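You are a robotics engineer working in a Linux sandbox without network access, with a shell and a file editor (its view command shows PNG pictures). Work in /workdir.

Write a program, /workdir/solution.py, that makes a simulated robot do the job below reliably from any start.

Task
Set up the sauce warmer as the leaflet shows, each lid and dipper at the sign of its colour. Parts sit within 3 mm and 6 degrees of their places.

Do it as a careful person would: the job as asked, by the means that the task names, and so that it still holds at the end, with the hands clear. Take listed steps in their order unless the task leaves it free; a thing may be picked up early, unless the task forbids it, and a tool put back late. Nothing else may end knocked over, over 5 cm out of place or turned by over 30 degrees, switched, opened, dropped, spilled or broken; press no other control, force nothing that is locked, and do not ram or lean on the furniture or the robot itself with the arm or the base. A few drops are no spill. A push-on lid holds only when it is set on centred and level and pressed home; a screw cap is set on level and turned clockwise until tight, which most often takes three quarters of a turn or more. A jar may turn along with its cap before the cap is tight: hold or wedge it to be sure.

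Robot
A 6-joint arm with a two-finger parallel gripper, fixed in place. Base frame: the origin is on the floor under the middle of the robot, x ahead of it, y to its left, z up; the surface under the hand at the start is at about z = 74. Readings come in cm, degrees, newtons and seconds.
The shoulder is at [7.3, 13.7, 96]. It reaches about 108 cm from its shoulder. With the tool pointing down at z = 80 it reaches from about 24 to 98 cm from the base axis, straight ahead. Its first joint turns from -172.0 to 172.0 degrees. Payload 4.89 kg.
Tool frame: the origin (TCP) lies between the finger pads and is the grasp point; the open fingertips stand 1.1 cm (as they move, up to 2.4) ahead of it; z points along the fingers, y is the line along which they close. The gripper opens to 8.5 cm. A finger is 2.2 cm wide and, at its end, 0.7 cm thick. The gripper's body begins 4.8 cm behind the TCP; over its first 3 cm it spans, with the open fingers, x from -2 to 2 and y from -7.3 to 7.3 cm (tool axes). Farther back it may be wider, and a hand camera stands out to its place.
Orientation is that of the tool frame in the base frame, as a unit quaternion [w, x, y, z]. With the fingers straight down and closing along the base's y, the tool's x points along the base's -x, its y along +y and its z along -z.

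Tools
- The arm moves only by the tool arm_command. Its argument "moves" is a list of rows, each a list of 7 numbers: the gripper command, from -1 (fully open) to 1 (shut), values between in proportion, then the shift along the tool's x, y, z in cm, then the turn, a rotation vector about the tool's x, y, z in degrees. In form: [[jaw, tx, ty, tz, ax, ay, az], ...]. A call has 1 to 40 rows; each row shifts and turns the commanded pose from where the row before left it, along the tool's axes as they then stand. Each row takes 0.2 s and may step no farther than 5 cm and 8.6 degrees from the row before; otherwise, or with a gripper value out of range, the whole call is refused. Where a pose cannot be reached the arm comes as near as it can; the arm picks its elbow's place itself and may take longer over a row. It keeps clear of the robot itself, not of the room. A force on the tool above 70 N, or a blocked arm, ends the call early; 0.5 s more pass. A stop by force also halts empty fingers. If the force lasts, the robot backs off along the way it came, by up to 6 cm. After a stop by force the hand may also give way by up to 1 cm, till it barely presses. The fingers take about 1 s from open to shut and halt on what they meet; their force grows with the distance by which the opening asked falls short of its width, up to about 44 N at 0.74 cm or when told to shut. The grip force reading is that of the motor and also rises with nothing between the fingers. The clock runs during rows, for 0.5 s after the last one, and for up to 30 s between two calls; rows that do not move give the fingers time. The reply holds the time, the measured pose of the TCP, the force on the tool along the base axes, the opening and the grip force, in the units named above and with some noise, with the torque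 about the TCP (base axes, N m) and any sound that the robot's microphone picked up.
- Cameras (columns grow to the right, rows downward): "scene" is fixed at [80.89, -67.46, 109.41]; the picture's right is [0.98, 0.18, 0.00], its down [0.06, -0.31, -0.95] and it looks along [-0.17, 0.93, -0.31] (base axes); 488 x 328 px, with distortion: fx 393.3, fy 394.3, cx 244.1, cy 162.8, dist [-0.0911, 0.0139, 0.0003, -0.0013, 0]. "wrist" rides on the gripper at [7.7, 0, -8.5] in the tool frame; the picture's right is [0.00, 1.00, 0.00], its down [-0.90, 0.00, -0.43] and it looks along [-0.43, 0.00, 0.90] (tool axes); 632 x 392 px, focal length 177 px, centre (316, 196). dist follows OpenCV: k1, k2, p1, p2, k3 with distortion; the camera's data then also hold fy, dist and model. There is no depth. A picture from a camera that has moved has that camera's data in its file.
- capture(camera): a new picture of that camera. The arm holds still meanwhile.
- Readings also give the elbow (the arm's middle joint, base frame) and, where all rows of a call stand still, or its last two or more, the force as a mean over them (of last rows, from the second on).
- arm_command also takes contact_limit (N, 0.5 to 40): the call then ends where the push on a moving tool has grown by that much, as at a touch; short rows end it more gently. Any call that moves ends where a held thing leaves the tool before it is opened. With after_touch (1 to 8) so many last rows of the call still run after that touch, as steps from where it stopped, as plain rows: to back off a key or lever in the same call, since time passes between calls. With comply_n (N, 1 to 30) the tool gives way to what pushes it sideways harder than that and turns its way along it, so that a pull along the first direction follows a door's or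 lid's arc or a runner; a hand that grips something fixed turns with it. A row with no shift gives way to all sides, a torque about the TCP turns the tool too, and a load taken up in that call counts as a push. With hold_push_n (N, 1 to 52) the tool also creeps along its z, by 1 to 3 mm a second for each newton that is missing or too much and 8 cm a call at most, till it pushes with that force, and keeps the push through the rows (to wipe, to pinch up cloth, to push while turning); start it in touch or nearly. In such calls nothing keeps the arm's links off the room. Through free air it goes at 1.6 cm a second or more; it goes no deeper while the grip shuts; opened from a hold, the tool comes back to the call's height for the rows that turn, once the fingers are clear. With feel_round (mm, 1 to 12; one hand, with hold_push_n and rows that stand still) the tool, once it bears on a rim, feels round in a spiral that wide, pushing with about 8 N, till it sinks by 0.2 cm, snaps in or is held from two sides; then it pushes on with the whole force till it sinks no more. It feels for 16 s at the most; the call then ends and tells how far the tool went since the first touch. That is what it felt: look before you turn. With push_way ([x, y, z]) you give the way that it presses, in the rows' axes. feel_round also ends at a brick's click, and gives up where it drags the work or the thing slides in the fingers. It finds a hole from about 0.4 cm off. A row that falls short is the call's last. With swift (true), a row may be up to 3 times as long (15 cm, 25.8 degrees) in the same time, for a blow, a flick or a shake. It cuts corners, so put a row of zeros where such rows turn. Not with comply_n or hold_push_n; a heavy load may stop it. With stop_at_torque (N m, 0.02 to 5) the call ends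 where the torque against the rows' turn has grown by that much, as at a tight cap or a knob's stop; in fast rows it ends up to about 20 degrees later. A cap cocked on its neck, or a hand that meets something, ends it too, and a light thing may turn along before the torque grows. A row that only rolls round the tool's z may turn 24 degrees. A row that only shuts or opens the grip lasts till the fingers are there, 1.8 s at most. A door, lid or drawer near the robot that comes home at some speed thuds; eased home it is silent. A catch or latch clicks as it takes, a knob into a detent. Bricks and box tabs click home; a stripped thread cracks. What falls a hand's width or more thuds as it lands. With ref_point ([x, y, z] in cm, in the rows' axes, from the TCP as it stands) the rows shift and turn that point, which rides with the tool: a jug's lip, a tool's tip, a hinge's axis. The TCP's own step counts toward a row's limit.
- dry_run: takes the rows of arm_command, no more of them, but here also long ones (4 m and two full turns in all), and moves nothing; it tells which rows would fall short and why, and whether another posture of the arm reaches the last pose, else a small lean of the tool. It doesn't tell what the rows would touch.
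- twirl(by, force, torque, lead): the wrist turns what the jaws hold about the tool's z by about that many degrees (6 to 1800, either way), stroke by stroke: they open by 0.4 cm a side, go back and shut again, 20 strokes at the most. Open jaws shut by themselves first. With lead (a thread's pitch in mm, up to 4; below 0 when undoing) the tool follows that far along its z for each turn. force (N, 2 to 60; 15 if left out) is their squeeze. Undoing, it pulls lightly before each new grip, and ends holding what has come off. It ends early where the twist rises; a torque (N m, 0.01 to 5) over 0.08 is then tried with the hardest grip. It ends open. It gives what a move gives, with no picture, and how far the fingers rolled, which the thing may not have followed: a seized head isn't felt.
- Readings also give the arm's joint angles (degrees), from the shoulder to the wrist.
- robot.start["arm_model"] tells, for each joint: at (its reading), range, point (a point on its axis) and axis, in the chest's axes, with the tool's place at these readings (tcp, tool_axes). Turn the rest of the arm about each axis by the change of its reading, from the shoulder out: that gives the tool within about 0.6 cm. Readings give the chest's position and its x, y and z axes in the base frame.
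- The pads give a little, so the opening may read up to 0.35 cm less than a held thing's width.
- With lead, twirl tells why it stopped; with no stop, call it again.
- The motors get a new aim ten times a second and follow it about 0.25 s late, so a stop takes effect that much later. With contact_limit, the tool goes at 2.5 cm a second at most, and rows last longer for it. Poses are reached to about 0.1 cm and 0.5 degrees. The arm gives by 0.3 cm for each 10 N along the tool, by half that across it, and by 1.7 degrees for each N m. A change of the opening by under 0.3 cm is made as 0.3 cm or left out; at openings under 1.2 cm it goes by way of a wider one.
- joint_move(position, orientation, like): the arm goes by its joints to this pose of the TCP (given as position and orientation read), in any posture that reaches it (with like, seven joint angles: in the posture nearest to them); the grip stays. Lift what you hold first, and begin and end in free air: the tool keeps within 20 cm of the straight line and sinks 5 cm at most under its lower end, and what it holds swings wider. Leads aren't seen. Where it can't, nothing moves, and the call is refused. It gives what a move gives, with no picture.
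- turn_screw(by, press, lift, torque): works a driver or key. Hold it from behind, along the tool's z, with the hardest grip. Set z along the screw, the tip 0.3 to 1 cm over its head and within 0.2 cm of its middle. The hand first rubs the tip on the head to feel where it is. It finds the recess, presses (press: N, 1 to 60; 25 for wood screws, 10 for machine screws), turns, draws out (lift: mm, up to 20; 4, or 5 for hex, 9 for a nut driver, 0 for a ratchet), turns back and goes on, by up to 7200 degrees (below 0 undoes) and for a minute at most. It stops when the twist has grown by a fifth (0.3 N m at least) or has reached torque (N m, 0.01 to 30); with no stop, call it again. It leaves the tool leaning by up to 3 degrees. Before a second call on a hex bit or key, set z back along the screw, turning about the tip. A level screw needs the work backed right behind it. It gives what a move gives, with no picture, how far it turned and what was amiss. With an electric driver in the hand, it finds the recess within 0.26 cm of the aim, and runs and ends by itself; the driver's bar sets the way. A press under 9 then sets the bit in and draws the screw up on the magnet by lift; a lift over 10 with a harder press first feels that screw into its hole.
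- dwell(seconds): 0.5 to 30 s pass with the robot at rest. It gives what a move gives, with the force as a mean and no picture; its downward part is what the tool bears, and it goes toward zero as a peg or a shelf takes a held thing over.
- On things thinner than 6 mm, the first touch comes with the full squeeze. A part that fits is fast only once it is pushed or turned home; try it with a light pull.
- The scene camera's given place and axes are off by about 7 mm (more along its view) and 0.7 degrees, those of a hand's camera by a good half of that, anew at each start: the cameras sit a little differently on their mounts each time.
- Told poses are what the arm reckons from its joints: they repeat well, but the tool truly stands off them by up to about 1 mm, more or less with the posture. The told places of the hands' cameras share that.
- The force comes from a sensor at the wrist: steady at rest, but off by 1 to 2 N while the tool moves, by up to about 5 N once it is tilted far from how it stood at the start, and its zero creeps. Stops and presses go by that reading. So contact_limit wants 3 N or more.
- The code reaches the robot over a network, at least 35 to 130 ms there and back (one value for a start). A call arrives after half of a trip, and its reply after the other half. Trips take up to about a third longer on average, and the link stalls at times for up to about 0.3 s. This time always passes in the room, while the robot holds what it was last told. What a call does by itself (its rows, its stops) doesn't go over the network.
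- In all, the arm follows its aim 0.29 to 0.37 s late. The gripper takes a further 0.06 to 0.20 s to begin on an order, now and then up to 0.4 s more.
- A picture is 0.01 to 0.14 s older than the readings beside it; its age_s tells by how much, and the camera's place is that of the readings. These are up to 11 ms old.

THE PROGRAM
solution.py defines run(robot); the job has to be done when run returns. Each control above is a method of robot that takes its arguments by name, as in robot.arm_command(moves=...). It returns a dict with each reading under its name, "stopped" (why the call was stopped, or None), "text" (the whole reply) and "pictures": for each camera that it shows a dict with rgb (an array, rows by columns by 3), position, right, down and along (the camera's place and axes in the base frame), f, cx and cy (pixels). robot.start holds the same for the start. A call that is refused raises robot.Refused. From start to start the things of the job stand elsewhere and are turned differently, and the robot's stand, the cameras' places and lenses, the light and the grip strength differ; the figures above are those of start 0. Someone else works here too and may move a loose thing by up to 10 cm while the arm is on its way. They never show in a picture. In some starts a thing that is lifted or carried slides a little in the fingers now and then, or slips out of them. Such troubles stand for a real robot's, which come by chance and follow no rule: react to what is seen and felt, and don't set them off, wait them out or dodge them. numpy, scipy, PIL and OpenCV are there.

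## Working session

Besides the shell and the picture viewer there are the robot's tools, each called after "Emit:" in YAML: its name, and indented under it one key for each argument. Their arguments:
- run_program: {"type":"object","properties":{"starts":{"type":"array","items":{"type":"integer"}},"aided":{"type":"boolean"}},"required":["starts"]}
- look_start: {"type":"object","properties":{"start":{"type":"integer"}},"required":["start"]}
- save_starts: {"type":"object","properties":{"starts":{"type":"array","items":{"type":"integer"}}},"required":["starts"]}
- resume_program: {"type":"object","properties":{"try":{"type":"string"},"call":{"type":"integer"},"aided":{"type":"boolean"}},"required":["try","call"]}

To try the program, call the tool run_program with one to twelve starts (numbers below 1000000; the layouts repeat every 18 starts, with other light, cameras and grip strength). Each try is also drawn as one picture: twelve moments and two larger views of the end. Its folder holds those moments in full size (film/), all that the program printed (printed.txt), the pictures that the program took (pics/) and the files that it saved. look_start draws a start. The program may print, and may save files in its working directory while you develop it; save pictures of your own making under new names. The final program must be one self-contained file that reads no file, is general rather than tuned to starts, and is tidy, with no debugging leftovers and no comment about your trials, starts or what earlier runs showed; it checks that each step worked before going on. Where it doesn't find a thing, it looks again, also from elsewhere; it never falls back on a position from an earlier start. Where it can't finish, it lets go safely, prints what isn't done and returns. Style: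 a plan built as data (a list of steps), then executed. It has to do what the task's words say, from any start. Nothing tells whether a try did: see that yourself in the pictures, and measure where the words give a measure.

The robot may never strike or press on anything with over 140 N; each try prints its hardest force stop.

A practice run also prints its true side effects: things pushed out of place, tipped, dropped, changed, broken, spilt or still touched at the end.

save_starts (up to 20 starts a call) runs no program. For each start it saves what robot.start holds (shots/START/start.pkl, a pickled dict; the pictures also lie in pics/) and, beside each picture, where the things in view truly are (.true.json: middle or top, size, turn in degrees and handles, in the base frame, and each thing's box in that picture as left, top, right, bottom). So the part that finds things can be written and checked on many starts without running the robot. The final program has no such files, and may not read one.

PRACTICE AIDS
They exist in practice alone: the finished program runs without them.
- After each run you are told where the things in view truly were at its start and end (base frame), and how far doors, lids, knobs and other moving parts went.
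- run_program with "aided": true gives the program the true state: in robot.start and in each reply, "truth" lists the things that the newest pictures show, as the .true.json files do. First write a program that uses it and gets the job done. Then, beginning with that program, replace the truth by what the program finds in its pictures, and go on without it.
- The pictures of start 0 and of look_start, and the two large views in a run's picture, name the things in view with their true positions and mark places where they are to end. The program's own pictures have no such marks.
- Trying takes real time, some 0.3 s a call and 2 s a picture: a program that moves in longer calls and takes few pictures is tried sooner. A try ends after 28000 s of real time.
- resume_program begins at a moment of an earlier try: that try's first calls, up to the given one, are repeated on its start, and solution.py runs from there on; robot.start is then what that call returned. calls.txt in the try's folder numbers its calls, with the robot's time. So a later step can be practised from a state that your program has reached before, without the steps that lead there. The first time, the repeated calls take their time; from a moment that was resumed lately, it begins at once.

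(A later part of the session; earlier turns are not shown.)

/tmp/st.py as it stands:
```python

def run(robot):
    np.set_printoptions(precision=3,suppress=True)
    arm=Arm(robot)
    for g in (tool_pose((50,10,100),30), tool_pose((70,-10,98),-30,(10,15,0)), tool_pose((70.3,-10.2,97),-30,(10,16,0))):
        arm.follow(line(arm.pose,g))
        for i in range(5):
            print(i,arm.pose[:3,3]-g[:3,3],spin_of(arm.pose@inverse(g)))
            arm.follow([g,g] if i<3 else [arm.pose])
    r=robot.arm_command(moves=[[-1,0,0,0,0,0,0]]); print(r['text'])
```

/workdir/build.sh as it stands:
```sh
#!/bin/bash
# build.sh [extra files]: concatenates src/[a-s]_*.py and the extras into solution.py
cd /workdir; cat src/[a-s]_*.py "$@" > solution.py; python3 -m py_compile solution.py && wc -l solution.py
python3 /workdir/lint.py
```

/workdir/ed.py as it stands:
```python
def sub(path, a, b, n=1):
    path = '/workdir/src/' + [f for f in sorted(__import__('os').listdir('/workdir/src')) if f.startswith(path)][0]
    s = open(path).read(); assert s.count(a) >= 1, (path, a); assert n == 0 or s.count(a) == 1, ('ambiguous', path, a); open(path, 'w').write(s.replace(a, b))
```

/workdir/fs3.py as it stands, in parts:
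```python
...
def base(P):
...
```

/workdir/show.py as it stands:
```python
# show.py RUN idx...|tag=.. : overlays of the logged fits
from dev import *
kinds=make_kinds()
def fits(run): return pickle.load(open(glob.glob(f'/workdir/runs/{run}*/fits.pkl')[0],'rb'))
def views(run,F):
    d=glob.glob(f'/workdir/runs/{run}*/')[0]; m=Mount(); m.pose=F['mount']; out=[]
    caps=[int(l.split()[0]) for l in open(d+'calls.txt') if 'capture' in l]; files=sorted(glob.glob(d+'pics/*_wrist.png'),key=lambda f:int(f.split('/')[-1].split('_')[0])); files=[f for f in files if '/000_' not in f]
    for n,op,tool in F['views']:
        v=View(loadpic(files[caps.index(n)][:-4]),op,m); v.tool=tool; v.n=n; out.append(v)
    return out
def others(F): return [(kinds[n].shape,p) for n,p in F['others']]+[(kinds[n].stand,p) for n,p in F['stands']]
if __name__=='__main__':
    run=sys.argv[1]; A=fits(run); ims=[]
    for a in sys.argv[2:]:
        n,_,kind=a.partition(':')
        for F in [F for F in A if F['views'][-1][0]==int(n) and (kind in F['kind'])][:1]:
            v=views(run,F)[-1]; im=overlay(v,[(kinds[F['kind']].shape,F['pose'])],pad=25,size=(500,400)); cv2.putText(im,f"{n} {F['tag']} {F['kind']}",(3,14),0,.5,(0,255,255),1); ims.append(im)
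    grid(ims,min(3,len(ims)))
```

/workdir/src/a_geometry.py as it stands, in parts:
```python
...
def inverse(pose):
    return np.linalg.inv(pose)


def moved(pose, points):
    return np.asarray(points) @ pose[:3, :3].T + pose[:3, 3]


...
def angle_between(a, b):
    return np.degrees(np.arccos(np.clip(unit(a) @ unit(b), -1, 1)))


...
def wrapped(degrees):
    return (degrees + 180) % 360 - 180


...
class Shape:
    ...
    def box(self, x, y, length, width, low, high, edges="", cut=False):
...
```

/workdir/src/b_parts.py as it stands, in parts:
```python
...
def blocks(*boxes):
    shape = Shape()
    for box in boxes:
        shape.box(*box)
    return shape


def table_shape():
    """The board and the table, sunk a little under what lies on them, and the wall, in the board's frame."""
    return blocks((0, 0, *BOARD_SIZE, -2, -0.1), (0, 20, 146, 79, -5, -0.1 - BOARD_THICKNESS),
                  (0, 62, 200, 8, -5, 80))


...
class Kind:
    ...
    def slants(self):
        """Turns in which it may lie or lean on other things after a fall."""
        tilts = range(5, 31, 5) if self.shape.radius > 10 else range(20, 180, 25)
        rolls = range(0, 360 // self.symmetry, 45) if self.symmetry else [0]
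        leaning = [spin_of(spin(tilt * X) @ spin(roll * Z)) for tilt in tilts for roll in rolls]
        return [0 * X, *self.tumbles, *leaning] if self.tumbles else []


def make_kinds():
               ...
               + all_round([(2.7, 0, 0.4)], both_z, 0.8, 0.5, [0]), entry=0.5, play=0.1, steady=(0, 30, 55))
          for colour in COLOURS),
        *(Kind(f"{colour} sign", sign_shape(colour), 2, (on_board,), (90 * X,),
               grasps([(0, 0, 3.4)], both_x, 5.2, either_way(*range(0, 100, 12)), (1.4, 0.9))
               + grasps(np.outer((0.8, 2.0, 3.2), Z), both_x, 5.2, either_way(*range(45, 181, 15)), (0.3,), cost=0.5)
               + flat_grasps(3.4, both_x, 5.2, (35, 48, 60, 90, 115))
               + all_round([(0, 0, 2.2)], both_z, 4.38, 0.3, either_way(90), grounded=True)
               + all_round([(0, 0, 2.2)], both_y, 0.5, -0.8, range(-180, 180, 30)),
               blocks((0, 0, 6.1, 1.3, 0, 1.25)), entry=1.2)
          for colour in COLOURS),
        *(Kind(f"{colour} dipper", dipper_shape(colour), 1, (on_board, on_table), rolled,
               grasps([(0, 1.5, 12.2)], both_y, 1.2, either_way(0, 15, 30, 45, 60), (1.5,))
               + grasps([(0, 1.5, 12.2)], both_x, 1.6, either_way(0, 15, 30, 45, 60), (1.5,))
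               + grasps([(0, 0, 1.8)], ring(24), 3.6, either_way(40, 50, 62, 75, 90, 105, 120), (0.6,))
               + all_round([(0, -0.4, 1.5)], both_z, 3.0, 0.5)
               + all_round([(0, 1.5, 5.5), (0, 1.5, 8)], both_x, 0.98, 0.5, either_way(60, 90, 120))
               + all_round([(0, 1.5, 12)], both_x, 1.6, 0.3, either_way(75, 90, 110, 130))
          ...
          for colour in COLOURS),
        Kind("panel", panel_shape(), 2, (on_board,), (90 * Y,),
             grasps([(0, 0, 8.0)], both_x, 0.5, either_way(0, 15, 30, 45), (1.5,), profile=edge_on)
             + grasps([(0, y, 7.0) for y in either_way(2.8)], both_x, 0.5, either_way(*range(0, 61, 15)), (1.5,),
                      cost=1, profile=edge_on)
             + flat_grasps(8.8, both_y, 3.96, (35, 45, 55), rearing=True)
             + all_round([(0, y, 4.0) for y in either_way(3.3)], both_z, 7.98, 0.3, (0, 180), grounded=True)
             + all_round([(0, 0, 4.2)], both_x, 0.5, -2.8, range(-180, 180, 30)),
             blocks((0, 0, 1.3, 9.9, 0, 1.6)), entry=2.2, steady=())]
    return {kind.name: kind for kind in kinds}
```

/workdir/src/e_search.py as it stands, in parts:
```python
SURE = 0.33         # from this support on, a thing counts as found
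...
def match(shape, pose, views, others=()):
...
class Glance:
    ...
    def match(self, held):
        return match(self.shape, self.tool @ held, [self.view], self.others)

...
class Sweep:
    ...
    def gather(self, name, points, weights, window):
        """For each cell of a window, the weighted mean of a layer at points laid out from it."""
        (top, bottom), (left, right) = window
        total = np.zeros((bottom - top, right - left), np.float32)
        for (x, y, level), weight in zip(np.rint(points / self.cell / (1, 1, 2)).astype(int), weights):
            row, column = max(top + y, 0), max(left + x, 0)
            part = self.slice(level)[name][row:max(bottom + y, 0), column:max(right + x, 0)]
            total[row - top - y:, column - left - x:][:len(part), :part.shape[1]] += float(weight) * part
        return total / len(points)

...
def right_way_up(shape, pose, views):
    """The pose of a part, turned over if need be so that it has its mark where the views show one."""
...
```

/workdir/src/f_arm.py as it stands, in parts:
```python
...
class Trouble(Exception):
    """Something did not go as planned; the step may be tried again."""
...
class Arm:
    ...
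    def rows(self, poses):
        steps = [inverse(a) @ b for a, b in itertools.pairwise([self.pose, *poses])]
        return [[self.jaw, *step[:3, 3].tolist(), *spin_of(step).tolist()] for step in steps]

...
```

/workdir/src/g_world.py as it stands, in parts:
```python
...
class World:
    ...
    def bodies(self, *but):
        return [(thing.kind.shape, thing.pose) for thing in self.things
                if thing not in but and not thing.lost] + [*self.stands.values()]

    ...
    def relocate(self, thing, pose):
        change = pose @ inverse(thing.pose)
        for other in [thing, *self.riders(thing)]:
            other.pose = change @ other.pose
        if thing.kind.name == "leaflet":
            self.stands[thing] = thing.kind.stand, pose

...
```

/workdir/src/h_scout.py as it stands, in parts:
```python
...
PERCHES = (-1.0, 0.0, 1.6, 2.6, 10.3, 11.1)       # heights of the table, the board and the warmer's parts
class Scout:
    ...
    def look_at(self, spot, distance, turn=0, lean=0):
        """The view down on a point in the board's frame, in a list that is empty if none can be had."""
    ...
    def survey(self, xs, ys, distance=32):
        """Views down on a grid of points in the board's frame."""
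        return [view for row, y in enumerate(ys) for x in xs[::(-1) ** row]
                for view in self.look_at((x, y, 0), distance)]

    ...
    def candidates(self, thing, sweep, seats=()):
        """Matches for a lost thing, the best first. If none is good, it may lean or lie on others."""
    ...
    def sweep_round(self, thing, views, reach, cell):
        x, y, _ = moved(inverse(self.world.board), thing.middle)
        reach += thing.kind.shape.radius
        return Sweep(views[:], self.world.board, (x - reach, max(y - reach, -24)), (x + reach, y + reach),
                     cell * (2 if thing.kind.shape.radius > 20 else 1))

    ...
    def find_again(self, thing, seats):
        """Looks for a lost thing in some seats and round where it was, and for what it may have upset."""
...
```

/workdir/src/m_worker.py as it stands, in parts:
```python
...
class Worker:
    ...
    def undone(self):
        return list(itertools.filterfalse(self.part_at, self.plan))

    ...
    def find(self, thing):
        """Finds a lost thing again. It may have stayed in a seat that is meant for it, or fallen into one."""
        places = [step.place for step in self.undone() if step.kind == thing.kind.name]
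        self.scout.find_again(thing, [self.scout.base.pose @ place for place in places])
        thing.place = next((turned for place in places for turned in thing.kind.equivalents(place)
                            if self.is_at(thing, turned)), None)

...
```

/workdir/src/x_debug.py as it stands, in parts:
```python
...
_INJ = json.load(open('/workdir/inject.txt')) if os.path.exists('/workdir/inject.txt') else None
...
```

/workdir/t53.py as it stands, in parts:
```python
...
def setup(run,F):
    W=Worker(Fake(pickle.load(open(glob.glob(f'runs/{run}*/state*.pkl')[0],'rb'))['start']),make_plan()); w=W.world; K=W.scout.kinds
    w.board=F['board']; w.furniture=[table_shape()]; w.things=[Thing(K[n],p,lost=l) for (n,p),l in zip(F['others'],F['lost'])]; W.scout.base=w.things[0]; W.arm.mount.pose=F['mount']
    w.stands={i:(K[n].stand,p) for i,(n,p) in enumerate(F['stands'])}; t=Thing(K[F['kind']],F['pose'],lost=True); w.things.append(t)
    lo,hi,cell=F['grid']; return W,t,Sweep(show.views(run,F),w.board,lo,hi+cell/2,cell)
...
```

```bash
cd /workdir; cat src/x_debug.py; cat t53.py; cat lg.sh; cat ed.py; cat st.py
```

```text
# ---- development only
import pickle, time, os, sys, traceback
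np.set_printoptions(precision=2, suppress=True, linewidth=200)
_L = open('log.txt', 'w', buffering=1); _S = dict(n=0, W=None, step='', fits=[], calls=0, done=[], troubles=0)
_RES = open('/workdir/resume.txt').read().strip() if os.path.exists('/workdir/resume.txt') else None
_MAXT = int(open('/workdir/maxtrouble.txt').read()) if os.path.exists('/workdir/maxtrouble.txt') else 999
def LOG(*a): print(f"[{_S['calls']}]", *a, file=_L)
_KEYS = 'clock,position,orientation,ft_force,mean force,wrist_torque,gripper_width,grip_force,joint angles,elbow,joints allow a turn about the tool\'s z of,chest position,chest axes'.split(',')
class _Robot:
    def __init__(s, r, start): s.r = r; s.start = start; s.Refused = r.Refused
    def __getattr__(s, n):
        def f(**k):
            rep = getattr(s.r, n)(**k); _S['calls'] += 1
            if isinstance(rep, dict) and rep.get('truth'): _S['truth'] = rep['truth']
            if n == 'arm_command':
                _S['rep'] = rep; extra = [l for l in rep['text'].strip().split('\n') if l.split(':')[0] not in _KEYS and not l.startswith('stopped')]
                if extra or rep['stopped'] and 'as much as was asked' not in rep['stopped']: LOG('   CMD', {a: b for a, b in k.items() if a != 'moves'}, rep['stopped'], '|', extra)
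            if n == 'dry_run' and 'fall short' in rep['text']: LOG('   DRY', rep['text'][:100])
            return rep
        return f
_look = Arm.look
def look(s):
    v = _look(s); v.n = _S['calls']; v.opening = s.opening; v.tool = s.pose; return v
Arm.look = look
def rel(a, b, shape):
    d = inverse(a) @ b; return f"{moved(d, shape.middle) - shape.middle} {spin_of(d).round(1)}"
def keep(tag, thing, views, before, pose=None):
    W = _S['W']; _S['fits'].append(dict(tag=tag, step=_S['step'], kind=thing.kind.name, before=before, pose=(thing.pose if pose is None else pose).copy(), views=[(v.n, v.opening, v.tool) for v in views], mount=W.arm.mount.pose, board=W.world.board, place=thing.place,
        carried=[(W.world.load.kind.name, p) for _, p in views[0].carried if W.world.load and thing is not W.world.load],
        others=[(t.kind.name, t.pose.copy()) for t in W.world.things if t is not thing], stands=[(t.kind.name, p) for t, (_, p) in W.world.stands.items()]))
def wrap(cls, name):
    def deco(g):
        f = getattr(cls, name); setattr(cls, name, lambda s, *a, **k: g(f, s, *a, **k))
    return deco
def mm(m): return f'e{m.edges:.2f} c{m.colours:.1f} s{m.shown:.1f}'
@wrap(Scout, 'refit')
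def _(f, s, thing, views, *a, **k):
    b = thing.pose.copy(); r = f(s, thing, views, *a, **k); m = match(thing.kind.shape, thing.pose, views, s.world.bodies(thing))
    keep('refit', thing, views, b)
    if not r or gap(b, thing.pose)[0] > .1 or m.support < .45: LOG('  refit', thing.kind.name, r, mm(m), rel(b, thing.pose, thing.kind.shape))
    return r
@wrap(Scout, 'has_left')
def _(f, s, thing, views):
    r = f(s, thing, views)
    if r: LOG('  LEFT', thing.kind.name, mm(match(thing.kind.shape, thing.pose, views, s.world.bodies(thing)))); keep('left', thing, views, thing.pose)
    return r
@wrap(Worker, 'check_hold')
def _(f, s, **k):
    h0 = s.world.carried[1]; v = f(s, **k); b = s.arm.pose @ h0; t = s.world.load; c, v.carried = v.carried, []; p = c[0][1]; m = match(s.world.grasp.profile or t.kind.shape, p, [v], s.world.bodies()); keep('hold', t, [v], b, p); v.carried = c
    R = s.arm.pose[:3, :3]; g = gap(p, b); t.pose = p
    LOG('  hold' if g[0] < (.25 if k or s.world.grasp.wedging else .001) and g[1] < 3 else '  SLID', f'w{s.arm.opening:.2f}', mm(m), (p - b)[:3, 3] @ R, (spin_of(p @ inverse(b)) @ R).round(1), truly(t)); return v
_lh = likeliest_hold
def likeliest_hold(held, slides, glances):
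    r = _lh(held, slides, glances)
    if len(glances) > 1 and r is held: LOG('  no slide after all')
    return r
@wrap(Worker, 'pick')
def _(f, s, T):
    g = T.grasp; a, b = T.source @ g.tool, T.goal @ g.tool
    LOG(f"{_S['step']}: pick at {moved(inverse(s.world.board), T.thing.middle).round(1)} tilt {angle_between(T.source[:3,2],Z):.0f} cost {T.cost:.1f} w{g.width} lean {angle_between(a[:3,2],-Z):.0f}/{angle_between(b[:3,2],-Z):.0f} clr {s.world.pick_clearance(T.thing,g,T.source):.1f}/{s.world.place_clearance(T.thing,g,T.goal):.1f} hid {s.world.hidden(T.thing, raised(T.goal, T.thing.kind.entry + .5), g):.1f}")
    return f(s, T)
@wrap(Worker, 'is_home')
def _(f, s, goal):
    r = f(s, goal); LOG('  home', r, (s.arm.pose @ s.world.carried[1] - goal)[:3, 3] @ s.scout.base.pose[:3, :3], 'stopped' if s.arm.stopped else 'no stop'); return r
def truly(t):
    T = [u for u in _S.get('truth', []) if all(w in u['name'] for w in t.kind.name.split())]
    if not T: return ''
    u = min(T, key=lambda u: norm(u['centre'] - t.middle)); R = _S['W'].scout.base.pose[:3, :3]; B = [b for b in _S['truth'] if 'base' in b['name']]
    if B: _S['tb'] = shift(*B[0]['centre'][:2], B[0]['foot_top_z'][0]) @ spin(B[0]['yaw'] * Z)
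    return f"| true {(u['centre'] - t.middle) @ R} tilt {u['tilt']}" + (f" inbase {(u['centre'] - _S['tb'][:3, 3]) @ spin(heading(_S['W'].scout.base.pose) * Z)[:3, :3]}" if 'tb' in _S and t.place is not None else '')
@wrap(Worker, 'check_seat')
def _(f, s, t, views):
    p = t.place; f(s, t, views); q, t.place = t.place, p
    LOG('  SITS', t.kind.name, q is not None and not t.lost, rel(s.scout.base.pose @ p, t.pose, t.kind.shape), truly(t)); t.place = q
@wrap(Scout, 'examine')
def _(f, s, t, pose, views):
    n = len(views); f(s, t, pose, views); keep('exam', t, views[n:] or views, pose); LOG('  examine', t.kind.name, not t.lost, mm(match(t.kind.shape, t.pose, views[n:] or views, s.world.bodies(t))), rel(pose, t.pose, t.kind.shape), truly(t))
def dump(s):
    w = s.world; T = w.things + ([w.load] if w.load else [])
    pickle.dump(dict(things=[(t.kind.name, t.pose, t.place, t.lost) for t in T], stands={T.index(t): p for t, (_, p) in w.stands.items()}, board=w.board, mount=s.arm.mount.pose, jaw=s.arm.jaw,
        calls=_S['calls'], start={k: v for k, v in s.arm.robot.start.items() if k != 'pictures'}, rep={k: v for k, v in _S['rep'].items() if k != 'pictures'},
        v2=1, load=w.load and (w.grasp.tool, w.grasp.width, w.grasp.cost, w.grasp.sidle, w.grasp.wedging, w.grasp.grounded, w.grasp.rearing, w.grasp.profile is not None)), open(f"state{_S['calls']}.pkl", 'wb'))
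def restore(s, D):
    w = s.world; T = [Thing(s.scout.kinds[n], p, pl, h and 'v2' in D) for n, p, pl, h in D['things']]; w.things = list(T); s.scout.base = [t for t in T if t.kind.name == 'base'][0]
    w.stands = {T[i]: (T[i].kind.stand, p) for i, p in D['stands'].items()}; w.board = D['board']; w.furniture = [table_shape()]; s.arm.mount.pose = D['mount']; s.arm.jaw = D['jaw']; s.arm.note(D['rep'])
    _S['calls'] = D['calls']; _S['rep'] = D['rep']
    if D['load']: w.load = w.things.pop(); w.grasp = Grasp(*D['load'][:7], profile=next(g.profile for g in w.load.kind.grasps if g.profile) if D['load'][7] else None)
@wrap(Worker, 'attempt')
def _(f, s, step):
    dump(s); _S['step'] = step.name; return f(s, step)
@wrap(Worker, 'recover')
def _(f, s, tr):
    if tr: LOG(' TROUBLE', tr, moved(inverse(s.world.board), s.arm.pose[:3, 3]).round(1)); _S['troubles'] += 1
    if _S['troubles'] > _MAXT: raise KeyboardInterrupt
    if tr and s.world.load: dump(s)
    return f(s, tr)
@wrap(Worker, '__init__')
def _(f, s, *a):
    _S['W'] = s; return f(s, *a)
@wrap(Scout, 'find_again')
def _(f, s, t, *a):
    b = t.middle; r = f(s, t, *a); LOG('  found again', t.kind.name, moved(inverse(s.world.board), b).round(1), '->', moved(inverse(s.world.board), t.middle).round(1), f'tilt {angle_between(t.pose[:3,2],Z):.0f}'); return r
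@wrap(Scout, 'candidates')
def _(f, s, t, sweep, seats=()):
    keep('cand', t, sweep.views, t.pose); _S['fits'][-1].update(seats=list(seats), grid=(sweep.grid[0, 0, :2], sweep.grid[-1, -1, :2], sweep.cell), lost=[u.lost for u in s.world.things if u is not t]); r = f(s, t, sweep, seats)
    LOG('  cands', [f"{mm(x)} {moved(inverse(s.world.board) @ x.pose, t.kind.shape.middle).round(1)} t{angle_between(x.pose[:3,2],Z):.0f}" for x in r[:3]]); return r
@wrap(Scout, 'find_all')
def _(f, s, w):
    if _RES: return restore(_S['W'], pickle.load(open('/workdir/' + _RES, 'rb')))
    r = f(s, w); LOG('board', s.world.board[:3, 3], round(heading(s.world.board), 1), 'mount', s.arm.mount.pose[:3, 3], spin_of(s.arm.mount.pose), 'base', s.base.pose[:3, 3], spin_of(spin(-heading(s.base.pose) * Z) @ s.base.pose)); return r
_search = search
def search(sweep, kind, rests, count, *a, **k):
    t = time.process_time(); r = _search(sweep, kind, rests, count, *a, **k)
    if len(r) < count or min(x.support for x in r) < .45 or _S['step']: LOG('  search', kind.name, len(rests), [mm(x) for x in r], f'{time.process_time()-t:.0f}s')
    return r
import json
_INJ = json.load(open('/workdir/inject.txt')) if os.path.exists('/workdir/inject.txt') else None
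if _INJ:
    _S.update(tried=set(), quit=set(), per=collections.Counter())
    @wrap(Worker, 'undone')
    def _(f, s):
        bad = set(_S['quit'])
        for st in s.plan:
            if bad & set(st.onto): bad.add(st.name)
        return [st for st in f(s) if st.name not in bad and not any(w in st.name for w in _INJ['skip'])]
    @wrap(Worker, 'recover')
    def _(f, s, tr):
        if tr:
            _S['per'][_S['step']] += 3 if 'no grasp' in str(tr) or 'any more' in str(tr) else 1
            if _S['per'][_S['step']] > 5:
                LOG(' QUIT', _S['step'], tr); _S['quit'].add(_S['step']); _S['step'] = ''
                if s.world.load and s.holds(): s.put_aside()
                for t in s.world.things: t.lost = False
                return
        return f(s, tr)
    @wrap(Worker, 'insert')
    def _(f, s, step):
        if 'rng' not in _S: _S['rng'] = np.random.default_rng(int(1000 * abs(s.world.board[0, 3])) + _INJ.get('seed', 0))
        _S['drop'] = step.name not in _S['tried'] and _S['rng'].random() < _INJ['p'].get(step.kind.split()[-1], 0); _S['tried'].add(step.name)
        try: return f(s, step)
        finally: _S['drop'] = False
    @wrap(Arm, 'follow')
    def _(f, s, poses, **k):
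        if not _S.get('drop'): return f(s, poses, **k)
        _S['drop'] = False; n = max(2, int(len(poses) * _S['rng'].uniform(*_INJ.get('at', (.15, 1.05))))); poses = (poses + poses[-1:] * 9)[:n + 2]
        if len(poses) > 30: f(s, poses[:-20]); poses = poses[-20:]
        rows = s.rows(poses + poses[-1:] * 3); wide = max(1 - 2 * (s.opening + 1.5) / FULL_OPENING, -1)
        for r in rows[-7:]: r[0] = wide
        s.note(s.robot.arm_command(moves=rows)); LOG(' INJECT', _S['step'], moved(inverse(_S['W'].world.board), s.pose[:3, 3]).round(1))
        f(s, [s.pose] * 2); s.stopped = 'test drop'; return False
_run = run
def run(robot):
    t = time.time()
    try: _run(_Robot(robot, pickle.load(open('/workdir/' + _RES, 'rb'))['start'] if _RES else robot.start))
    except KeyboardInterrupt: LOG('too many troubles')
    except Exception: LOG(traceback.format_exc()); raise
    finally:
        pickle.dump(_S['fits'], open('fits.pkl', 'wb')); LOG('END', f'{time.time()-t:.0f}s real, cpu {time.process_time():.0f}s, clock', _S['rep'].get('clock'))
# t53.py RUN call...: replay of Scout.candidates
from st import *
import show,cProfile,pstats
def setup(run,F):
    W=Worker(Fake(pickle.load(open(glob.glob(f'runs/{run}*/state*.pkl')[0],'rb'))['start']),make_plan()); w=W.world; K=W.scout.kinds
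    w.board=F['board']; w.furniture=[table_shape()]; w.things=[Thing(K[n],p,lost=l) for (n,p),l in zip(F['others'],F['lost'])]; W.scout.base=w.things[0]; W.arm.mount.pose=F['mount']
    w.stands={i:(K[n].stand,p) for i,(n,p) in enumerate(F['stands'])}; t=Thing(K[F['kind']],F['pose'],lost=True); w.things.append(t)
    lo,hi,cell=F['grid']; return W,t,Sweep(show.views(run,F),w.board,lo,hi+cell/2,cell)
if __name__=='__main__':
  for a in sys.argv[1:]:
    run,n=a.split(':')
    for F in [F for F in show.fits(run) if F['tag']=='cand' and F['views'][-1][0]==int(n)][:1]:
        W,t,sw=setup(run,F); t0=time.time(); pr=cProfile.Profile(); R=pr.runcall(W.scout.candidates,t,sw,F['seats']) if 'P' in __import__('os').environ else W.scout.candidates(t,sw,F['seats'])
        print(a,F['kind'],f'{time.time()-t0:.0f}s',[f"{x.support:.2f} s{x.shown:.1f} {moved(inverse(W.world.board)@x.pose,t.kind.shape.middle).round(1)} t{angle_between(x.pose[:3,2],Z):.0f}" for x in R[:4]],flush=True)
        if 'P' in __import__('os').environ: pstats.Stats(pr).sort_stats('cumtime').print_stats(14)
#!/bin/bash
# lg.sh RUNPREFIX [from] [to]: compact log
f=$(ls -d /workdir/runs/$1* | head -1)/log.txt
awk -v a=${2:-0} -v b=${3:-99999} '{n=substr($1,2)+0; if ($1!~/^\[/ || (n>=a && n<=b)) print}' $f | sed -e 's/  */ /g' -e 's/-0\. /0 /g' -e 's/\b0\. /0 /g' -e 's/\[ /[/g' -e 's/ \]/]/g' -e 's/\b0\.\([0-9]\)/.\1/g' -e "s/, 'push_way[^}]*//" -e 's/; the commanded pose[^|]*//' | cut -c1-${W:-170}
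def sub(path, a, b, n=1):
    path = '/workdir/src/' + [f for f in sorted(__import__('os').listdir('/workdir/src')) if f.startswith(path)][0]
    s = open(path).read(); assert s.count(a) >= 1, (path, a); assert n == 0 or s.count(a) == 1, ('ambiguous', path, a); open(path, 'w').write(s.replace(a, b))
# offline: W = state('runs/X/stateN.pkl')
from dev import *
class Fake:
    def __init__(s, start): s.start = start
def state(path):
    D = pickle.load(open('/workdir/' + path, 'rb')); s = Worker(Fake(D['start']), make_plan())
    w = s.world; T = [Thing(s.scout.kinds[n], p, pl, h and 'v2' in D) for n, p, pl, h in D['things']]; w.things = list(T); s.scout.base = [t for t in T if t.kind.name == 'base'][0]
    w.stands = {T[i]: (T[i].kind.stand, p) for i, p in D['stands'].items()}; w.board = D['board']; w.furniture = [table_shape()]; s.arm.mount.pose = D['mount']; s.arm.jaw = D['jaw']; s.arm.note(D['rep'])
    if D['load']: w.load = w.things.pop(); w.grasp = Grasp(*D['load'][:5])
    return s
def named(W, n): return [t for t in W.world.things if t.kind.name == n]
plan = {s.name: s for s in make_plan()}
```

```bash
cd /workdir; cp -r src src_bak_040; cat > e5.py <<'EOF'
from ed import sub
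sub('b_', '''def table_shape():''', '''def slotted(length, width, height):
    """A stand for a sheet."""
    shape = blocks((0, 0, length, width, 0, height))
    shape.box(0, 0, length - 0.65, width - 0.65, 0, height, cut=True)
    return shape


def table_shape():''')
sub('b_', "blocks((0, 0, 6.1, 1.3, 0, 1.25)), entry=1.2)", "slotted(6.1, 1.3, 1.25), entry=1.2)")
sub('b_', "blocks((0, 0, 1.3, 9.9, 0, 1.6)), entry=2.2", "slotted(1.3, 9.9, 1.6), entry=2.2")
sub('m_', '''        """Finds a lost thing again. It may have stayed in a seat that is meant for it, or fallen into one."""
        places = [step.place for step in self.undone() if step.kind == thing.kind.name]
        self.scout.find_again(thing, [self.scout.base.pose @ place for place in places])
''', '''        """Finds a lost thing again. It may have stayed in, or fallen into, a seat or a stand for its kind."""
        places = [step.place for step in self.undone() if step.kind == thing.kind.name]
        stands = [pose for shape, pose in self.world.stands.values() if shape is thing.kind.stand]
        self.scout.find_again(thing, [self.scout.base.pose @ place for place in places] + stands)
''')
sub('e_', '''            total[row - top - y:, column - left - x:][:len(part), :part.shape[1]] += float(weight) * part
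''', '''            if part.size:
                covered = total[row - top - y:, column - left - x:][:len(part), :part.shape[1]]
                cv2.scaleAdd(part, weight, covered, covered)
''')
sub('e_', "        for (x, y, level), weight in zip(np.rint(points / self.cell / (1, 1, 2)).astype(int), weights):\n",
 "        cells = np.rint(points / self.cell / (1, 1, 2)).astype(int)\n        for (x, y, level), weight in zip(cells.tolist(), weights.tolist()):\n")
sub('x_', "for r in rows[-7:]: r[0] = wide", "for r in rows[-5:]: r[0] = wide")
EOF
python3 e5.py; ./build.sh; cat dev.py | head -30; P=1 timeout 550 python3 t53.py 040_start3:240 2>&1 | grep -v "^$" | cut -c1-170 | head -30
```

```text
2097 solution.py
long lines: []
import glob,pickle,sys,json,time
for f in sorted(glob.glob('/workdir/src/[a-s]_*.py')): exec(compile(open(f).read(),f,'exec'))
np.set_printoptions(precision=2,suppress=True,linewidth=160)
def loadpic(base):
    j=json.load(open(base+'.json')); j['rgb']=cv2.imread(base+'.png')[:,:,::-1].copy(); return j
def truth(s):
    T=[]
    for c in ('scene','wrist'):
        for t in json.load(open(f'/workdir/shots/{s%18}/pics/000_{c}.true.json'))['things']:
            if not any(u['centre']==t['centre'] for u in T): T.append(t)
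    return T
def true_board(s):
    t=[t for t in truth(s) if t['name'].startswith('red sambal')][0]
    g=[t for t in truth(s) if t['name'].startswith('yellow dhal')][0]
    return shift(*t['centre'][:2],75)@spin(t['yaw']*Z)@shift(-20,12.5,0)
def overlay(v,bodies,s=4,pad=12,size=None,crop=True):
    uv=np.vstack([v.project(moved(pose,v.edges_of(shape,pose,[])[0]))[0] for shape,pose in bodies])
    if crop and len(uv): l,t_=np.maximum(uv.min(0)-pad,0).astype(int); r,b=(uv.max(0)+pad).astype(int)
    else: l=t_=0; r=b=1000
    im=v.rgb[t_:b,l:r,::-1]
    if size: s=min(size[0]/im.shape[1],size[1]/im.shape[0])
    im=cv2.resize((255*(im/255.)**.7).astype(np.uint8),None,fx=s,fy=s,interpolation=cv2.INTER_CUBIC)
    for u in uv: cv2.circle(im,tuple(int(x) for x in ((u-[l,t_]+.5)*s-.5).round()),1 if s>2.6 else 0,(255,0,255),-1)
    if size:
        o=np.zeros((size[1],size[0],3),np.uint8); h,w=im[:size[1],:size[0]].shape[:2]; o[:h,:w]=im[:h,:w]; im=o
    return im
def grid(ims,cols,out='/workdir/v/a.png'):
    ims=list(ims)
    while len(ims)%cols: ims.append(ims[0]*0)
    cv2.imwrite(out,np.vstack([np.hstack(ims[i:i+cols]) for i in range(0,len(ims),cols)]))
040_start3:240 panel 4s ['0.63 s1.4 [20.8 10.8  4.6] t0']
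         1309758 function calls (1309736 primitive calls) in 3.530 seconds
   Ordered by: cumulative time
   List reduced from 265 to 14 due to restriction <14>
   ncalls  tottime  percall  cumtime  percall filename:lineno(function)
        1    0.000    0.000    3.530    3.530 /workdir/src/h_scout.py:121(candidates)
        5    0.000    0.000    2.534    0.507 /workdir/src/e_search.py:264(fit_at_rest)
       10    0.000    0.000    2.533    0.253 /workdir/src/e_search.py:62(fitted)
       10    0.016    0.002    1.913    0.191 /workdir/src/e_search.py:4(fit)
        1    0.000    0.000    1.865    1.865 /workdir/src/e_search.py:283(search)
        1    0.000    0.000    1.665    1.665 /workdir/src/h_scout.py:128(borne)
        4    0.000    0.000    1.665    0.416 /workdir/src/h_scout.py:131(<genexpr>)
      220    0.030    0.000    1.497    0.007 /workdir/src/d_vision.py:107(edges_of)
      260    0.085    0.000    1.440    0.006 /workdir/src/d_vision.py:95(sees)
        3    0.016    0.005    0.929    0.310 /workdir/src/e_search.py:218(guesses)
      133    0.029    0.000    0.897    0.007 /workdir/src/e_search.py:199(score)
      399    0.134    0.000    0.684    0.002 /workdir/src/e_search.py:186(gather)
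      540    0.020    0.000    0.643    0.001 /workdir/src/d_vision.py:143(edge_equations)
     1379    0.060    0.000    0.631    0.000 /workdir/src/a_geometry.py:210(hides)
```

```bash
cd /workdir; timeout 200 python3 t53.py 040_start8:349 2>&1 | cut -c1-170; cat runs/03[3-9]*/log.txt runs/040*/log.txt | grep " examine " | awk '{e=substr($(NF>0?0:0),1,0); for(i=1;i<=NF;i++){ if($i=="True"||$i=="False"){ok=$i; ee=substr($(i+1),2); cc=substr($(i+2),2); ss=substr($(i+3),2); nm=$(i-1)} }; if(ok=="True") printf "%s %.2f(e%s s%s)\n", nm, ee*cc, ee, ss}' | sort -k1,1 -k2,2 | awk '{a[$1]=a[$1]" "$2 $3} END{for(k in a) print k, a[k]}'
```

```text
040_start8:349 panel 3s ['0.64 s1.1 [20.8 10.9  4.6] t0']
lid  0.75(e0.75s1.7)
panel  0.33(e0.33s0.9) 0.37(e0.37s1.0) 0.37(e0.37s1.2)
dipper  0.38(e0.63s1.9) 0.52(e0.52s1.6) 0.53(e0.53s1.4) 0.57(e0.57s1.3) 0.58(e0.58s1.4) 0.59(e0.59s1.3) 0.59(e0.59s1.5) 0.60(e0.60s1.7) 0.61(e0.61s1.4) 0.61(e0.61s1.9) 0.61(e0.61s2.0) 0.61(e0.61s2.0) 0.62(e0.62s2.0) 0.63(e0.63s1.8) 0.63(e0.63s2.0) 0.63(e0.63s2.0) 0.63(e0.63s2.0) 0.63(e0.63s2.0) 0.67(e0.67s1.9) 0.75(e0.75s1.3)
pot  0.69(e0.69s1.5) 0.70(e0.70s1.5) 0.70(e0.70s1.5) 0.71(e0.71s1.5) 0.71(e0.71s1.5) 0.71(e0.71s1.5) 0.71(e0.71s1.6) 0.72(e0.72s1.5) 0.72(e0.72s1.5) 0.72(e0.72s1.5) 0.72(e0.72s1.5) 0.74(e0.74s1.5) 0.76(e0.76s1.0) 0.76(e0.76s1.5) 0.76(e0.76s1.5) 0.79(e0.79s1.5)
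candle  0.55(e0.55s2.6) 0.58(e0.58s1.6) 0.60(e0.60s1.6) 0.61(e0.61s2.6) 0.62(e0.62s1.6) 0.62(e0.62s1.6) 0.62(e0.62s2.5) 0.62(e0.62s2.6) 0.62(e0.69s1.6) 0.63(e0.63s2.6) 0.64(e0.64s2.5) 0.65(e0.65s2.6) 0.65(e0.72s1.7) 0.67(e0.67s2.5) 0.68(e0.68s1.7) 0.70(e0.70s1.1) 0.71(e0.71s1.0) 0.72(e0.72s1.0) 0.74(e0.74s1.0) 0.74(e0.74s1.0) 0.75(e0.75s1.0) 0.77(e0.77s1.0) 0.77(e0.77s1.0) 0.78(e0.78s1.0)
sign  0.49(e0.70s1.9) 0.74(e0.74s1.6) 0.76(e0.76s1.2) 0.79(e0.79s2.0)
```

```bash
cd /workdir; cat runs/0[23]*/log.txt | grep -E " (examine|search) (leaflet|base|plate)" | cut -c1-110 | sort -k3,3 | uniq | head -20; cat > e5.py <<'EOF'
from ed import sub
sub('h_', '''        for found in self.candidates(thing, self.sweep_round(thing, near or views, 3, 0.2))[:1]:
            world.relocate(thing, right_way_up(shape, found.pose, near or views))
''', '''        found = self.candidates(thing, self.sweep_round(thing, near or views, 3, 0.2))
        if found and found[0].edges > 1.25 * SURE:
            world.relocate(thing, right_way_up(shape, found[0].pose, near or views))
''')
EOF
python3 e5.py; cat > t54.py <<'EOF'
# time of a slant search: t54.py RUN:call
from t53 import *
run,n=sys.argv[1].split(':')
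for F in [F for F in show.fits(run) if F['tag']=='cand' and F['views'][-1][0]==int(n)][:1]:
    W,t,sw=setup(run,F); w=W.world; others=[*w.bodies(),(w.furniture[0],w.board)]; t0=time.time(); pr=cProfile.Profile()
    R=pr.runcall(search,sw,t.kind,[(turn,PERCHES) for turn in t.kind.slants()],4,others,[])
    print(f'{time.time()-t0:.0f}s',[f"{x.support:.2f} s{x.shown:.1f} {moved(inverse(W.world.board)@x.pose,t.kind.shape.middle).round(1)} t{angle_between(x.pose[:3,2],Z):.0f}" for x in R[:4]])
    pstats.Stats(pr).sort_stats('cumtime').print_stats(10)
EOF
timeout 500 python3 t54.py 040_start3:240 2>&1 | grep -v "^$" | cut -c1-170
```

```text
[444]   search base 1 [] 4s
[456]   search base 1 [] 5s
[456]   search base 1 [] 6s
[477]   search base 1 ['e0.34 c1.0 s6.2'] 15s
[495]   search base 1 [] 4s
[495]   search base 1 [] 5s
[509]   search base 1 [] 5s
[509]   search base 1 [] 9s
[530]   search base 1 ['e0.35 c1.0 s6.2'] 14s
[156]   search plate 1 ['e0.95 c1.0 s1.5'] 2s
[165]   search plate 1 ['e0.95 c1.0 s1.5'] 1s
[168]   search plate 1 ['e0.94 c1.0 s1.5'] 1s
[177]   search plate 1 ['e0.94 c1.0 s1.5'] 1s
[180]   search plate 1 ['e0.95 c1.0 s1.5'] 1s
[189]   search plate 1 ['e0.94 c1.0 s1.5'] 2s
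[192]   search plate 1 ['e0.95 c1.0 s1.5'] 2s
[201]   search plate 1 ['e0.94 c1.0 s1.5'] 1s
104s ['0.66 s0.8 [20.9 -2.   4.6] t0', '0.64 s1.4 [20.8 10.8  4.6] t0', '0.56 s0.3 [ 7.3 -2.1  6.3] t174', '0.46 s1.1 [-11.9   5.6   5.4] t87']
         38836910 function calls (38836889 primitive calls) in 104.185 seconds
   Ordered by: cumulative time
   List reduced from 256 to 10 due to restriction <10>
   ncalls  tottime  percall  cumtime  percall filename:lineno(function)
        1    0.009    0.009  104.185  104.185 /workdir/src/e_search.py:283(search)
       30    0.877    0.029   57.307    1.910 /workdir/src/e_search.py:218(guesses)
    10002    2.360    0.000   56.377    0.006 /workdir/src/e_search.py:199(score)
      176    0.002    0.000   45.509    0.259 /workdir/src/e_search.py:264(fit_at_rest)
      184    0.003    0.000   45.487    0.247 /workdir/src/e_search.py:62(fitted)
    30006   10.965    0.000   40.387    0.001 /workdir/src/e_search.py:186(gather)
      184    0.322    0.002   36.898    0.201 /workdir/src/e_search.py:4(fit)
     4384    0.559    0.000   29.737    0.007 /workdir/src/d_vision.py:107(edges_of)
     5120    1.817    0.000   28.771    0.006 /workdir/src/d_vision.py:95(sees)
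  2235150   23.497    0.000   23.497    0.000 {scaleAdd}
```

```bash
cd /workdir; grep -l "search base" runs/*/log.txt; f=$(grep -l "search base 1 \['e0.34" runs/*/log.txt); grep -n -E "base|TROUBLE" $f | cut -c1-150 | head -30; grep -h "refit base" runs/03[78]*/log.txt | awk '{print $5}' | sort | uniq -c | head -20
```

```text
runs/027_start5/log.txt
2:[51] board [52.84 16.71 75.17] -45.7 mount [-0.31 -0.07  0.58] [ 0.11 -0.42 -0.05] base [57.5  21.25 75.27] [-0.09 -0.05 -0.  ]
45:[181]   refit base True e0.75 c1.0 s0.2 [-0.1  -0.09  0.02] [-0.2 -0.3 -0.2]
129:[390]   refit base True e0.63 c1.0 s0.1 [ 0.12  0.03 -0.  ] [-0.1 -0.3  0. ]
144:[432]   refit base False e0.00 c1.0 s0.0 [ 0.  0. -0.] [-0.  0.  0.]
145:[432]  TROUBLE not where it was: base
146:[444]   search base 1 [] 4s
147:[444]   search base 1 [] 4s
148:[456]   search base 1 [] 6s
149:[456]   search base 1 [] 5s
150:[457]    DRY would fall short: row 15, 16 (row 15: the arm would meet the robot's body; short by 3.3 cm and 0.0 degrees; no clear posture reaches 
151:[458]    DRY would fall short: row 17, 18, 19, 20 (row 17: the arm would meet the robot's body; short by 0.8 cm and 0.0 degrees; no clear posture 
152:[459]    DRY would fall short: row 15, 16, 17 (row 15: the arm would meet the robot's body; short by 0.4 cm and 0.0 degrees; no clear posture reac
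153:[460]    DRY would fall short: row 18, 19, 20, 21 (row 18: the arm would meet the robot's body; short by 1.2 cm and 0.0 degrees; no clear posture 
154:[461]    DRY would fall short: row 16, 17, 18 (row 16: the arm would meet the robot's body; short by 0.6 cm and 0.0 degrees; no clear posture reac
155:[462]    DRY would fall short: row 19, 20, 21, 22 (row 19: the arm would meet the robot's body; short by 1.4 cm and 0.0 degrees; no clear posture 
156:[463]    DRY would fall short: row 16, 17, 18 (row 16: the arm would meet the robot's body; short by 0.6 cm and 0.0 degrees; no clear posture reac
157:[464]    DRY would fall short: row 19, 20, 21, 22, 24 (row 19: the arm would meet the robot's body; short by 1.5 cm and 0.0 degrees; no clear post
159:[477]   search base 1 ['e0.34 c1.0 s6.2'] 15s
160:[477]   found again base [0.  6.5 2.1] -> [0.  6.5 2.1] tilt 0
164:[483]   refit base False e0.00 c1.0 s0.0 [0. 0. 0.] [-0. -0. -0.]
165:[483]  TROUBLE not where it was: base
166:[495]   search base 1 [] 5s
167:[495]   search base 1 [] 4s
169:[509]   search base 1 [] 9s
170:[509]   search base 1 [] 5s
171:[510]    DRY would fall short: row 13, 14, 15 (row 13: the arm would meet the robot's body; short by 0.4 cm and 0.0 degrees; no clear posture reac
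172:[511]    DRY would fall short: row 15, 16, 17, 18 (row 15: the arm would meet the robot's body; short by 1.5 cm and 0.0 degrees; no clear posture 
173:[512]    DRY would fall short: row 14, 15, 16 (row 14: the arm would meet the robot's body; short by 0.5 cm and 0.0 degrees; no clear posture reac
174:[513]    DRY would fall short: row 16, 17, 18, 19 (row 16: the arm would meet the robot's body; short by 1.9 cm and 1.0 degrees; no clear posture 
175:[514]    DRY would fall short: row 15, 16, 17 (row 15: the arm would meet the robot's body; short by 0.7 cm and 0.0 degrees; no clear posture reac
      1 e0.47
      2 e0.54
      1 e0.58
      1 e0.61
      1 e0.63
      1 e0.65
      1 e0.66
      1 e0.71
      1 e0.73
      1 e0.78
```

```bash
cd /workdir; cat show.py | head -30; cat > t55.py <<'EOF'
from st import *
import show
K=make_kinds()
for run in sys.argv[1:]:
    for F in [F for F in show.fits(run) if F['tag']=='refit' and F['kind']=='base' and len(F['views'])>2][-2:]:
        V=show.views(run,F); others=[(K[n].shape,p) for n,p in F['others']]+[(K[n].stand,p) for n,p in F['stands']]
        m=match(K['base'].shape,F['pose'],V,others); L=[p for n,p in F['others'] if n=='leaflet'][0]; m2=match(K['leaflet'].shape,L,V,[(K['base'].shape,F['pose'])])
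        print(run,len(V),f'{m.edges:.2f} {m.colours:.1f} {m.shown:.1f} | leaflet {m2.edges:.2f} {m2.colours:.1f} {m2.shown:.1f}')
EOF
python3 t55.py 038_start22 038_start23 038_start26 038_start30 038_start31 038_start33 037_start34 037_start27; grep -h "found again" runs/03[3-8]*/log.txt | cut -c1-120 | head -40
```

```text
# show.py RUN idx...|tag=.. : overlays of the logged fits
from dev import *
kinds=make_kinds()
def fits(run): return pickle.load(open(glob.glob(f'/workdir/runs/{run}*/fits.pkl')[0],'rb'))
def views(run,F):
    d=glob.glob(f'/workdir/runs/{run}*/')[0]; m=Mount(); m.pose=F['mount']; out=[]
    caps=[int(l.split()[0]) for l in open(d+'calls.txt') if 'capture' in l]; files=sorted(glob.glob(d+'pics/*_wrist.png'),key=lambda f:int(f.split('/')[-1].split('_')[0])); files=[f for f in files if '/000_' not in f]
    for n,op,tool in F['views']:
        v=View(loadpic(files[caps.index(n)][:-4]),op,m); v.tool=tool; v.n=n; out.append(v)
    return out
def others(F): return [(kinds[n].shape,p) for n,p in F['others']]+[(kinds[n].stand,p) for n,p in F['stands']]
if __name__=='__main__':
    run=sys.argv[1]; A=fits(run); ims=[]
    for a in sys.argv[2:]:
        n,_,kind=a.partition(':')
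        for F in [F for F in A if F['views'][-1][0]==int(n) and (kind in F['kind'])][:1]:
            v=views(run,F)[-1]; im=overlay(v,[(kinds[F['kind']].shape,F['pose'])],pad=25,size=(500,400)); cv2.putText(im,f"{n} {F['tag']} {F['kind']}",(3,14),0,.5,(0,255,255),1); ims.append(im)
    grid(ims,min(3,len(ims)))
038_start22 6 0.64 1.0 1.0 | leaflet 0.70 1.0 2.1
038_start23 6 0.53 1.0 1.1 | leaflet 0.64 0.8 2.6
038_start26 6 0.61 1.0 1.0 | leaflet 0.71 1.0 2.2
038_start30 6 0.46 1.0 1.1 | leaflet 0.57 0.9 2.6
038_start31 6 0.53 1.0 1.0 | leaflet 0.67 1.0 2.2
038_start33 6 0.58 1.0 1.1 | leaflet 0.74 1.0 2.3
037_start34 6 0.62 1.0 1.6 | leaflet 0.80 1.0 2.7
037_start34 6 0.56 1.0 1.1 | leaflet 0.72 0.9 2.6
037_start27 6 0.66 1.0 1.1 | leaflet 0.74 0.9 2.1
[262]   found again pot [-37.9 -11.6   3.1] -> [-40.9 -12.    2.6] tilt 0
[376]   found again yellow dipper [-39.4  11.9   6.9] -> [-39.3  11.9   6.8] tilt 0
[237]   found again pot [-37.7 -11.6   3.6] -> [-40.5 -12.6   2.7] tilt 0
[265]   found again green lid [45.1 15.6  5. ] -> [46.6 15.5  1.1] tilt 10
[571]   found again green sign [13.3 -3.9  7.8] -> [23.1 -2.9  1. ] tilt 71
[642]   found again red sign [ 20.  -12.5   2.3] -> [ 20.1 -12.5   2.2] tilt 0
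[340]   found again red dipper [25.2  7.6 15.9] -> [29.2  6.3  6.8] tilt 0
[207]   found again pot [-40.   -1.    2.7] -> [-33.6   4.    2.7] tilt 0
[336]   found again yellow dipper [29.1 15.9 10.9] -> [29.3 16.2  6.8] tilt 0
[290]   found again pot [9.1 5.3 8. ] -> [9.1 5.3 8. ] tilt 0
[311]   found again pot [9.1 5.3 8. ] -> [9.1 5.3 8. ] tilt 0
[332]   found again pot [9.1 5.3 8. ] -> [9.1 5.3 8. ] tilt 0
[353]   found again pot [9.1 5.3 8. ] -> [9.1 5.3 8. ] tilt 0
[374]   found again pot [9.1 5.3 8. ] -> [9.1 5.3 8. ] tilt 0
[395]   found again pot [9.1 5.3 8. ] -> [9.1 5.3 8. ] tilt 0
[416]   found again pot [9.1 5.3 8. ] -> [9.1 5.3 8. ] tilt 0
[217]   found again pot [-37.3  11.9   6.6] -> [-37.2  12.    2.6] tilt 0
[290]   found again pot [-21.9 -13.7   6.1] -> [-32.4 -15.1   2.6] tilt 0
[104]   found again candle [1.  3.9 6.9] -> [0.1 5.5 1.1] tilt 175
[156]   found again candle [-4.  -0.8  6.6] -> [ 4.3 -4.   2.2] tilt 90
[200]   found again candle [ 4.3 -4.   2.2] -> [ 4.3 -4.   2.2] tilt 90
[259]   found again candle [-0.1  5.4  5.5] -> [-8.2 -7.3  1.1] tilt 175
[303]   found again candle [-8.2 -7.3  1.1] -> [-8.3 -7.3  1.2] tilt 174
[379]   found again candle [ -3.  -10.1   1.1] -> [ -3.  -10.1   1.1] tilt 173
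[353]   found again green dipper [ 1.8 21.5  0. ] -> [ 1.8 21.5  0.2] tilt 97
[374]   found again green dipper [ 1.8 21.5  0.2] -> [ 1.8 21.5  0.1] tilt 97
[395]   found again green dipper [ 1.8 21.5  0.1] -> [ 1.8 21.5  0.2] tilt 96
[416]   found again green dipper [ 1.8 21.5  0.2] -> [ 1.8 21.5  0.2] tilt 96
[437]   found again green dipper [ 1.8 21.5  0.2] -> [ 1.8 21.5  0.1] tilt 97
[458]   found again green dipper [ 1.8 21.5  0.1] -> [ 1.8 21.5  0.1] tilt 97
[479]   found again green dipper [ 1.8 21.5  0.1] -> [ 1.8 21.5  0.1] tilt 97
[500]   found again green dipper [ 1.8 21.5  0.1] -> [ 1.8 21.5  0.1] tilt 97
[210]   found again pot [-39.1 -12.6   2.6] -> [-32.5  -9.8   2.6] tilt 0
```

```bash
cd /workdir; cat > e5.py <<'EOF'
from ed import sub
sub('f_', '''    """Something did not go as planned; the step may be tried again."""
''', '''    """Something did not go as planned; the step may be tried again."""

    weight = 1      # it uses up so many of the step's attempts


class Gone(Trouble):
    """A long search for a thing was in vain."""

    weight = 5
''')
sub('h_', 'raise Trouble(f"the {thing.kind.name} is not to be seen any more")', 'raise Gone(f"the {thing.kind.name} is not to be seen any more")')
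sub('m_', "            attempts[step] += 1\n", "            attempts[step] += trouble.weight if trouble else 1\n")
sub('h_', "    def survey(self, xs, ys, distance=32):", "    def survey(self, xs, ys, distance=32, turn=0):")
sub('h_', "for view in self.look_at((x, y, 0), distance)]", "for view in self.look_at((x, y, 0), distance, turn)]")
sub('h_', '''        for spread, distance in ((7, 29), (15, 33), (30, 38)):
            views += self.survey((x - spread, x + spread), np.clip((y - spread, y + spread), -20, 24), distance)
''', '''        for spread, distance in ((7, 29), (15, 33), (30, 38)):
            xs, ys = (x - spread, x + spread), np.clip((y - spread, y + spread), -20, 24)
            views += self.survey(xs, ys, distance, wrapped(70 * self.vain_searches))
''')
sub('h_', "        raise Gone(f", "        self.vain_searches += 1\n        raise Gone(f")
sub('h_', "make_kinds(), None\n", "make_kinds(), None\n        self.vain_searches = 0      # after each, the camera looks from another side\n")
sub('x_', "_S.update(tried=set(),", "_S.update(tried=collections.Counter(),")
sub('x_', "step.name not in _S['tried'] and", "_S['tried'][step.name] < _INJ.get('n', 1) and")
sub('x_', "_S['tried'].add(step.name)", "_S['tried'][step.name] += 1")
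sub('x_', "_S['per'][_S['step']] += 3 if 'no grasp' in str(tr) or 'any more' in str(tr) else 1", "_S['per'][_S['step']] += 9 if 'any more' in str(tr) else 3 if 'no grasp' in str(tr) else 0 if 'test drop' in str(tr) else 1")
EOF
python3 e5.py; echo '{"p":{"panel":1},"n":2,"skip":["candle","plate","pot","lid","dipper","sign"],"seed":2,"at":[0.3,0.9]}' > inject.txt; ./build.sh src/x_debug.py
```

```text
2269 solution.py
long lines: []
```

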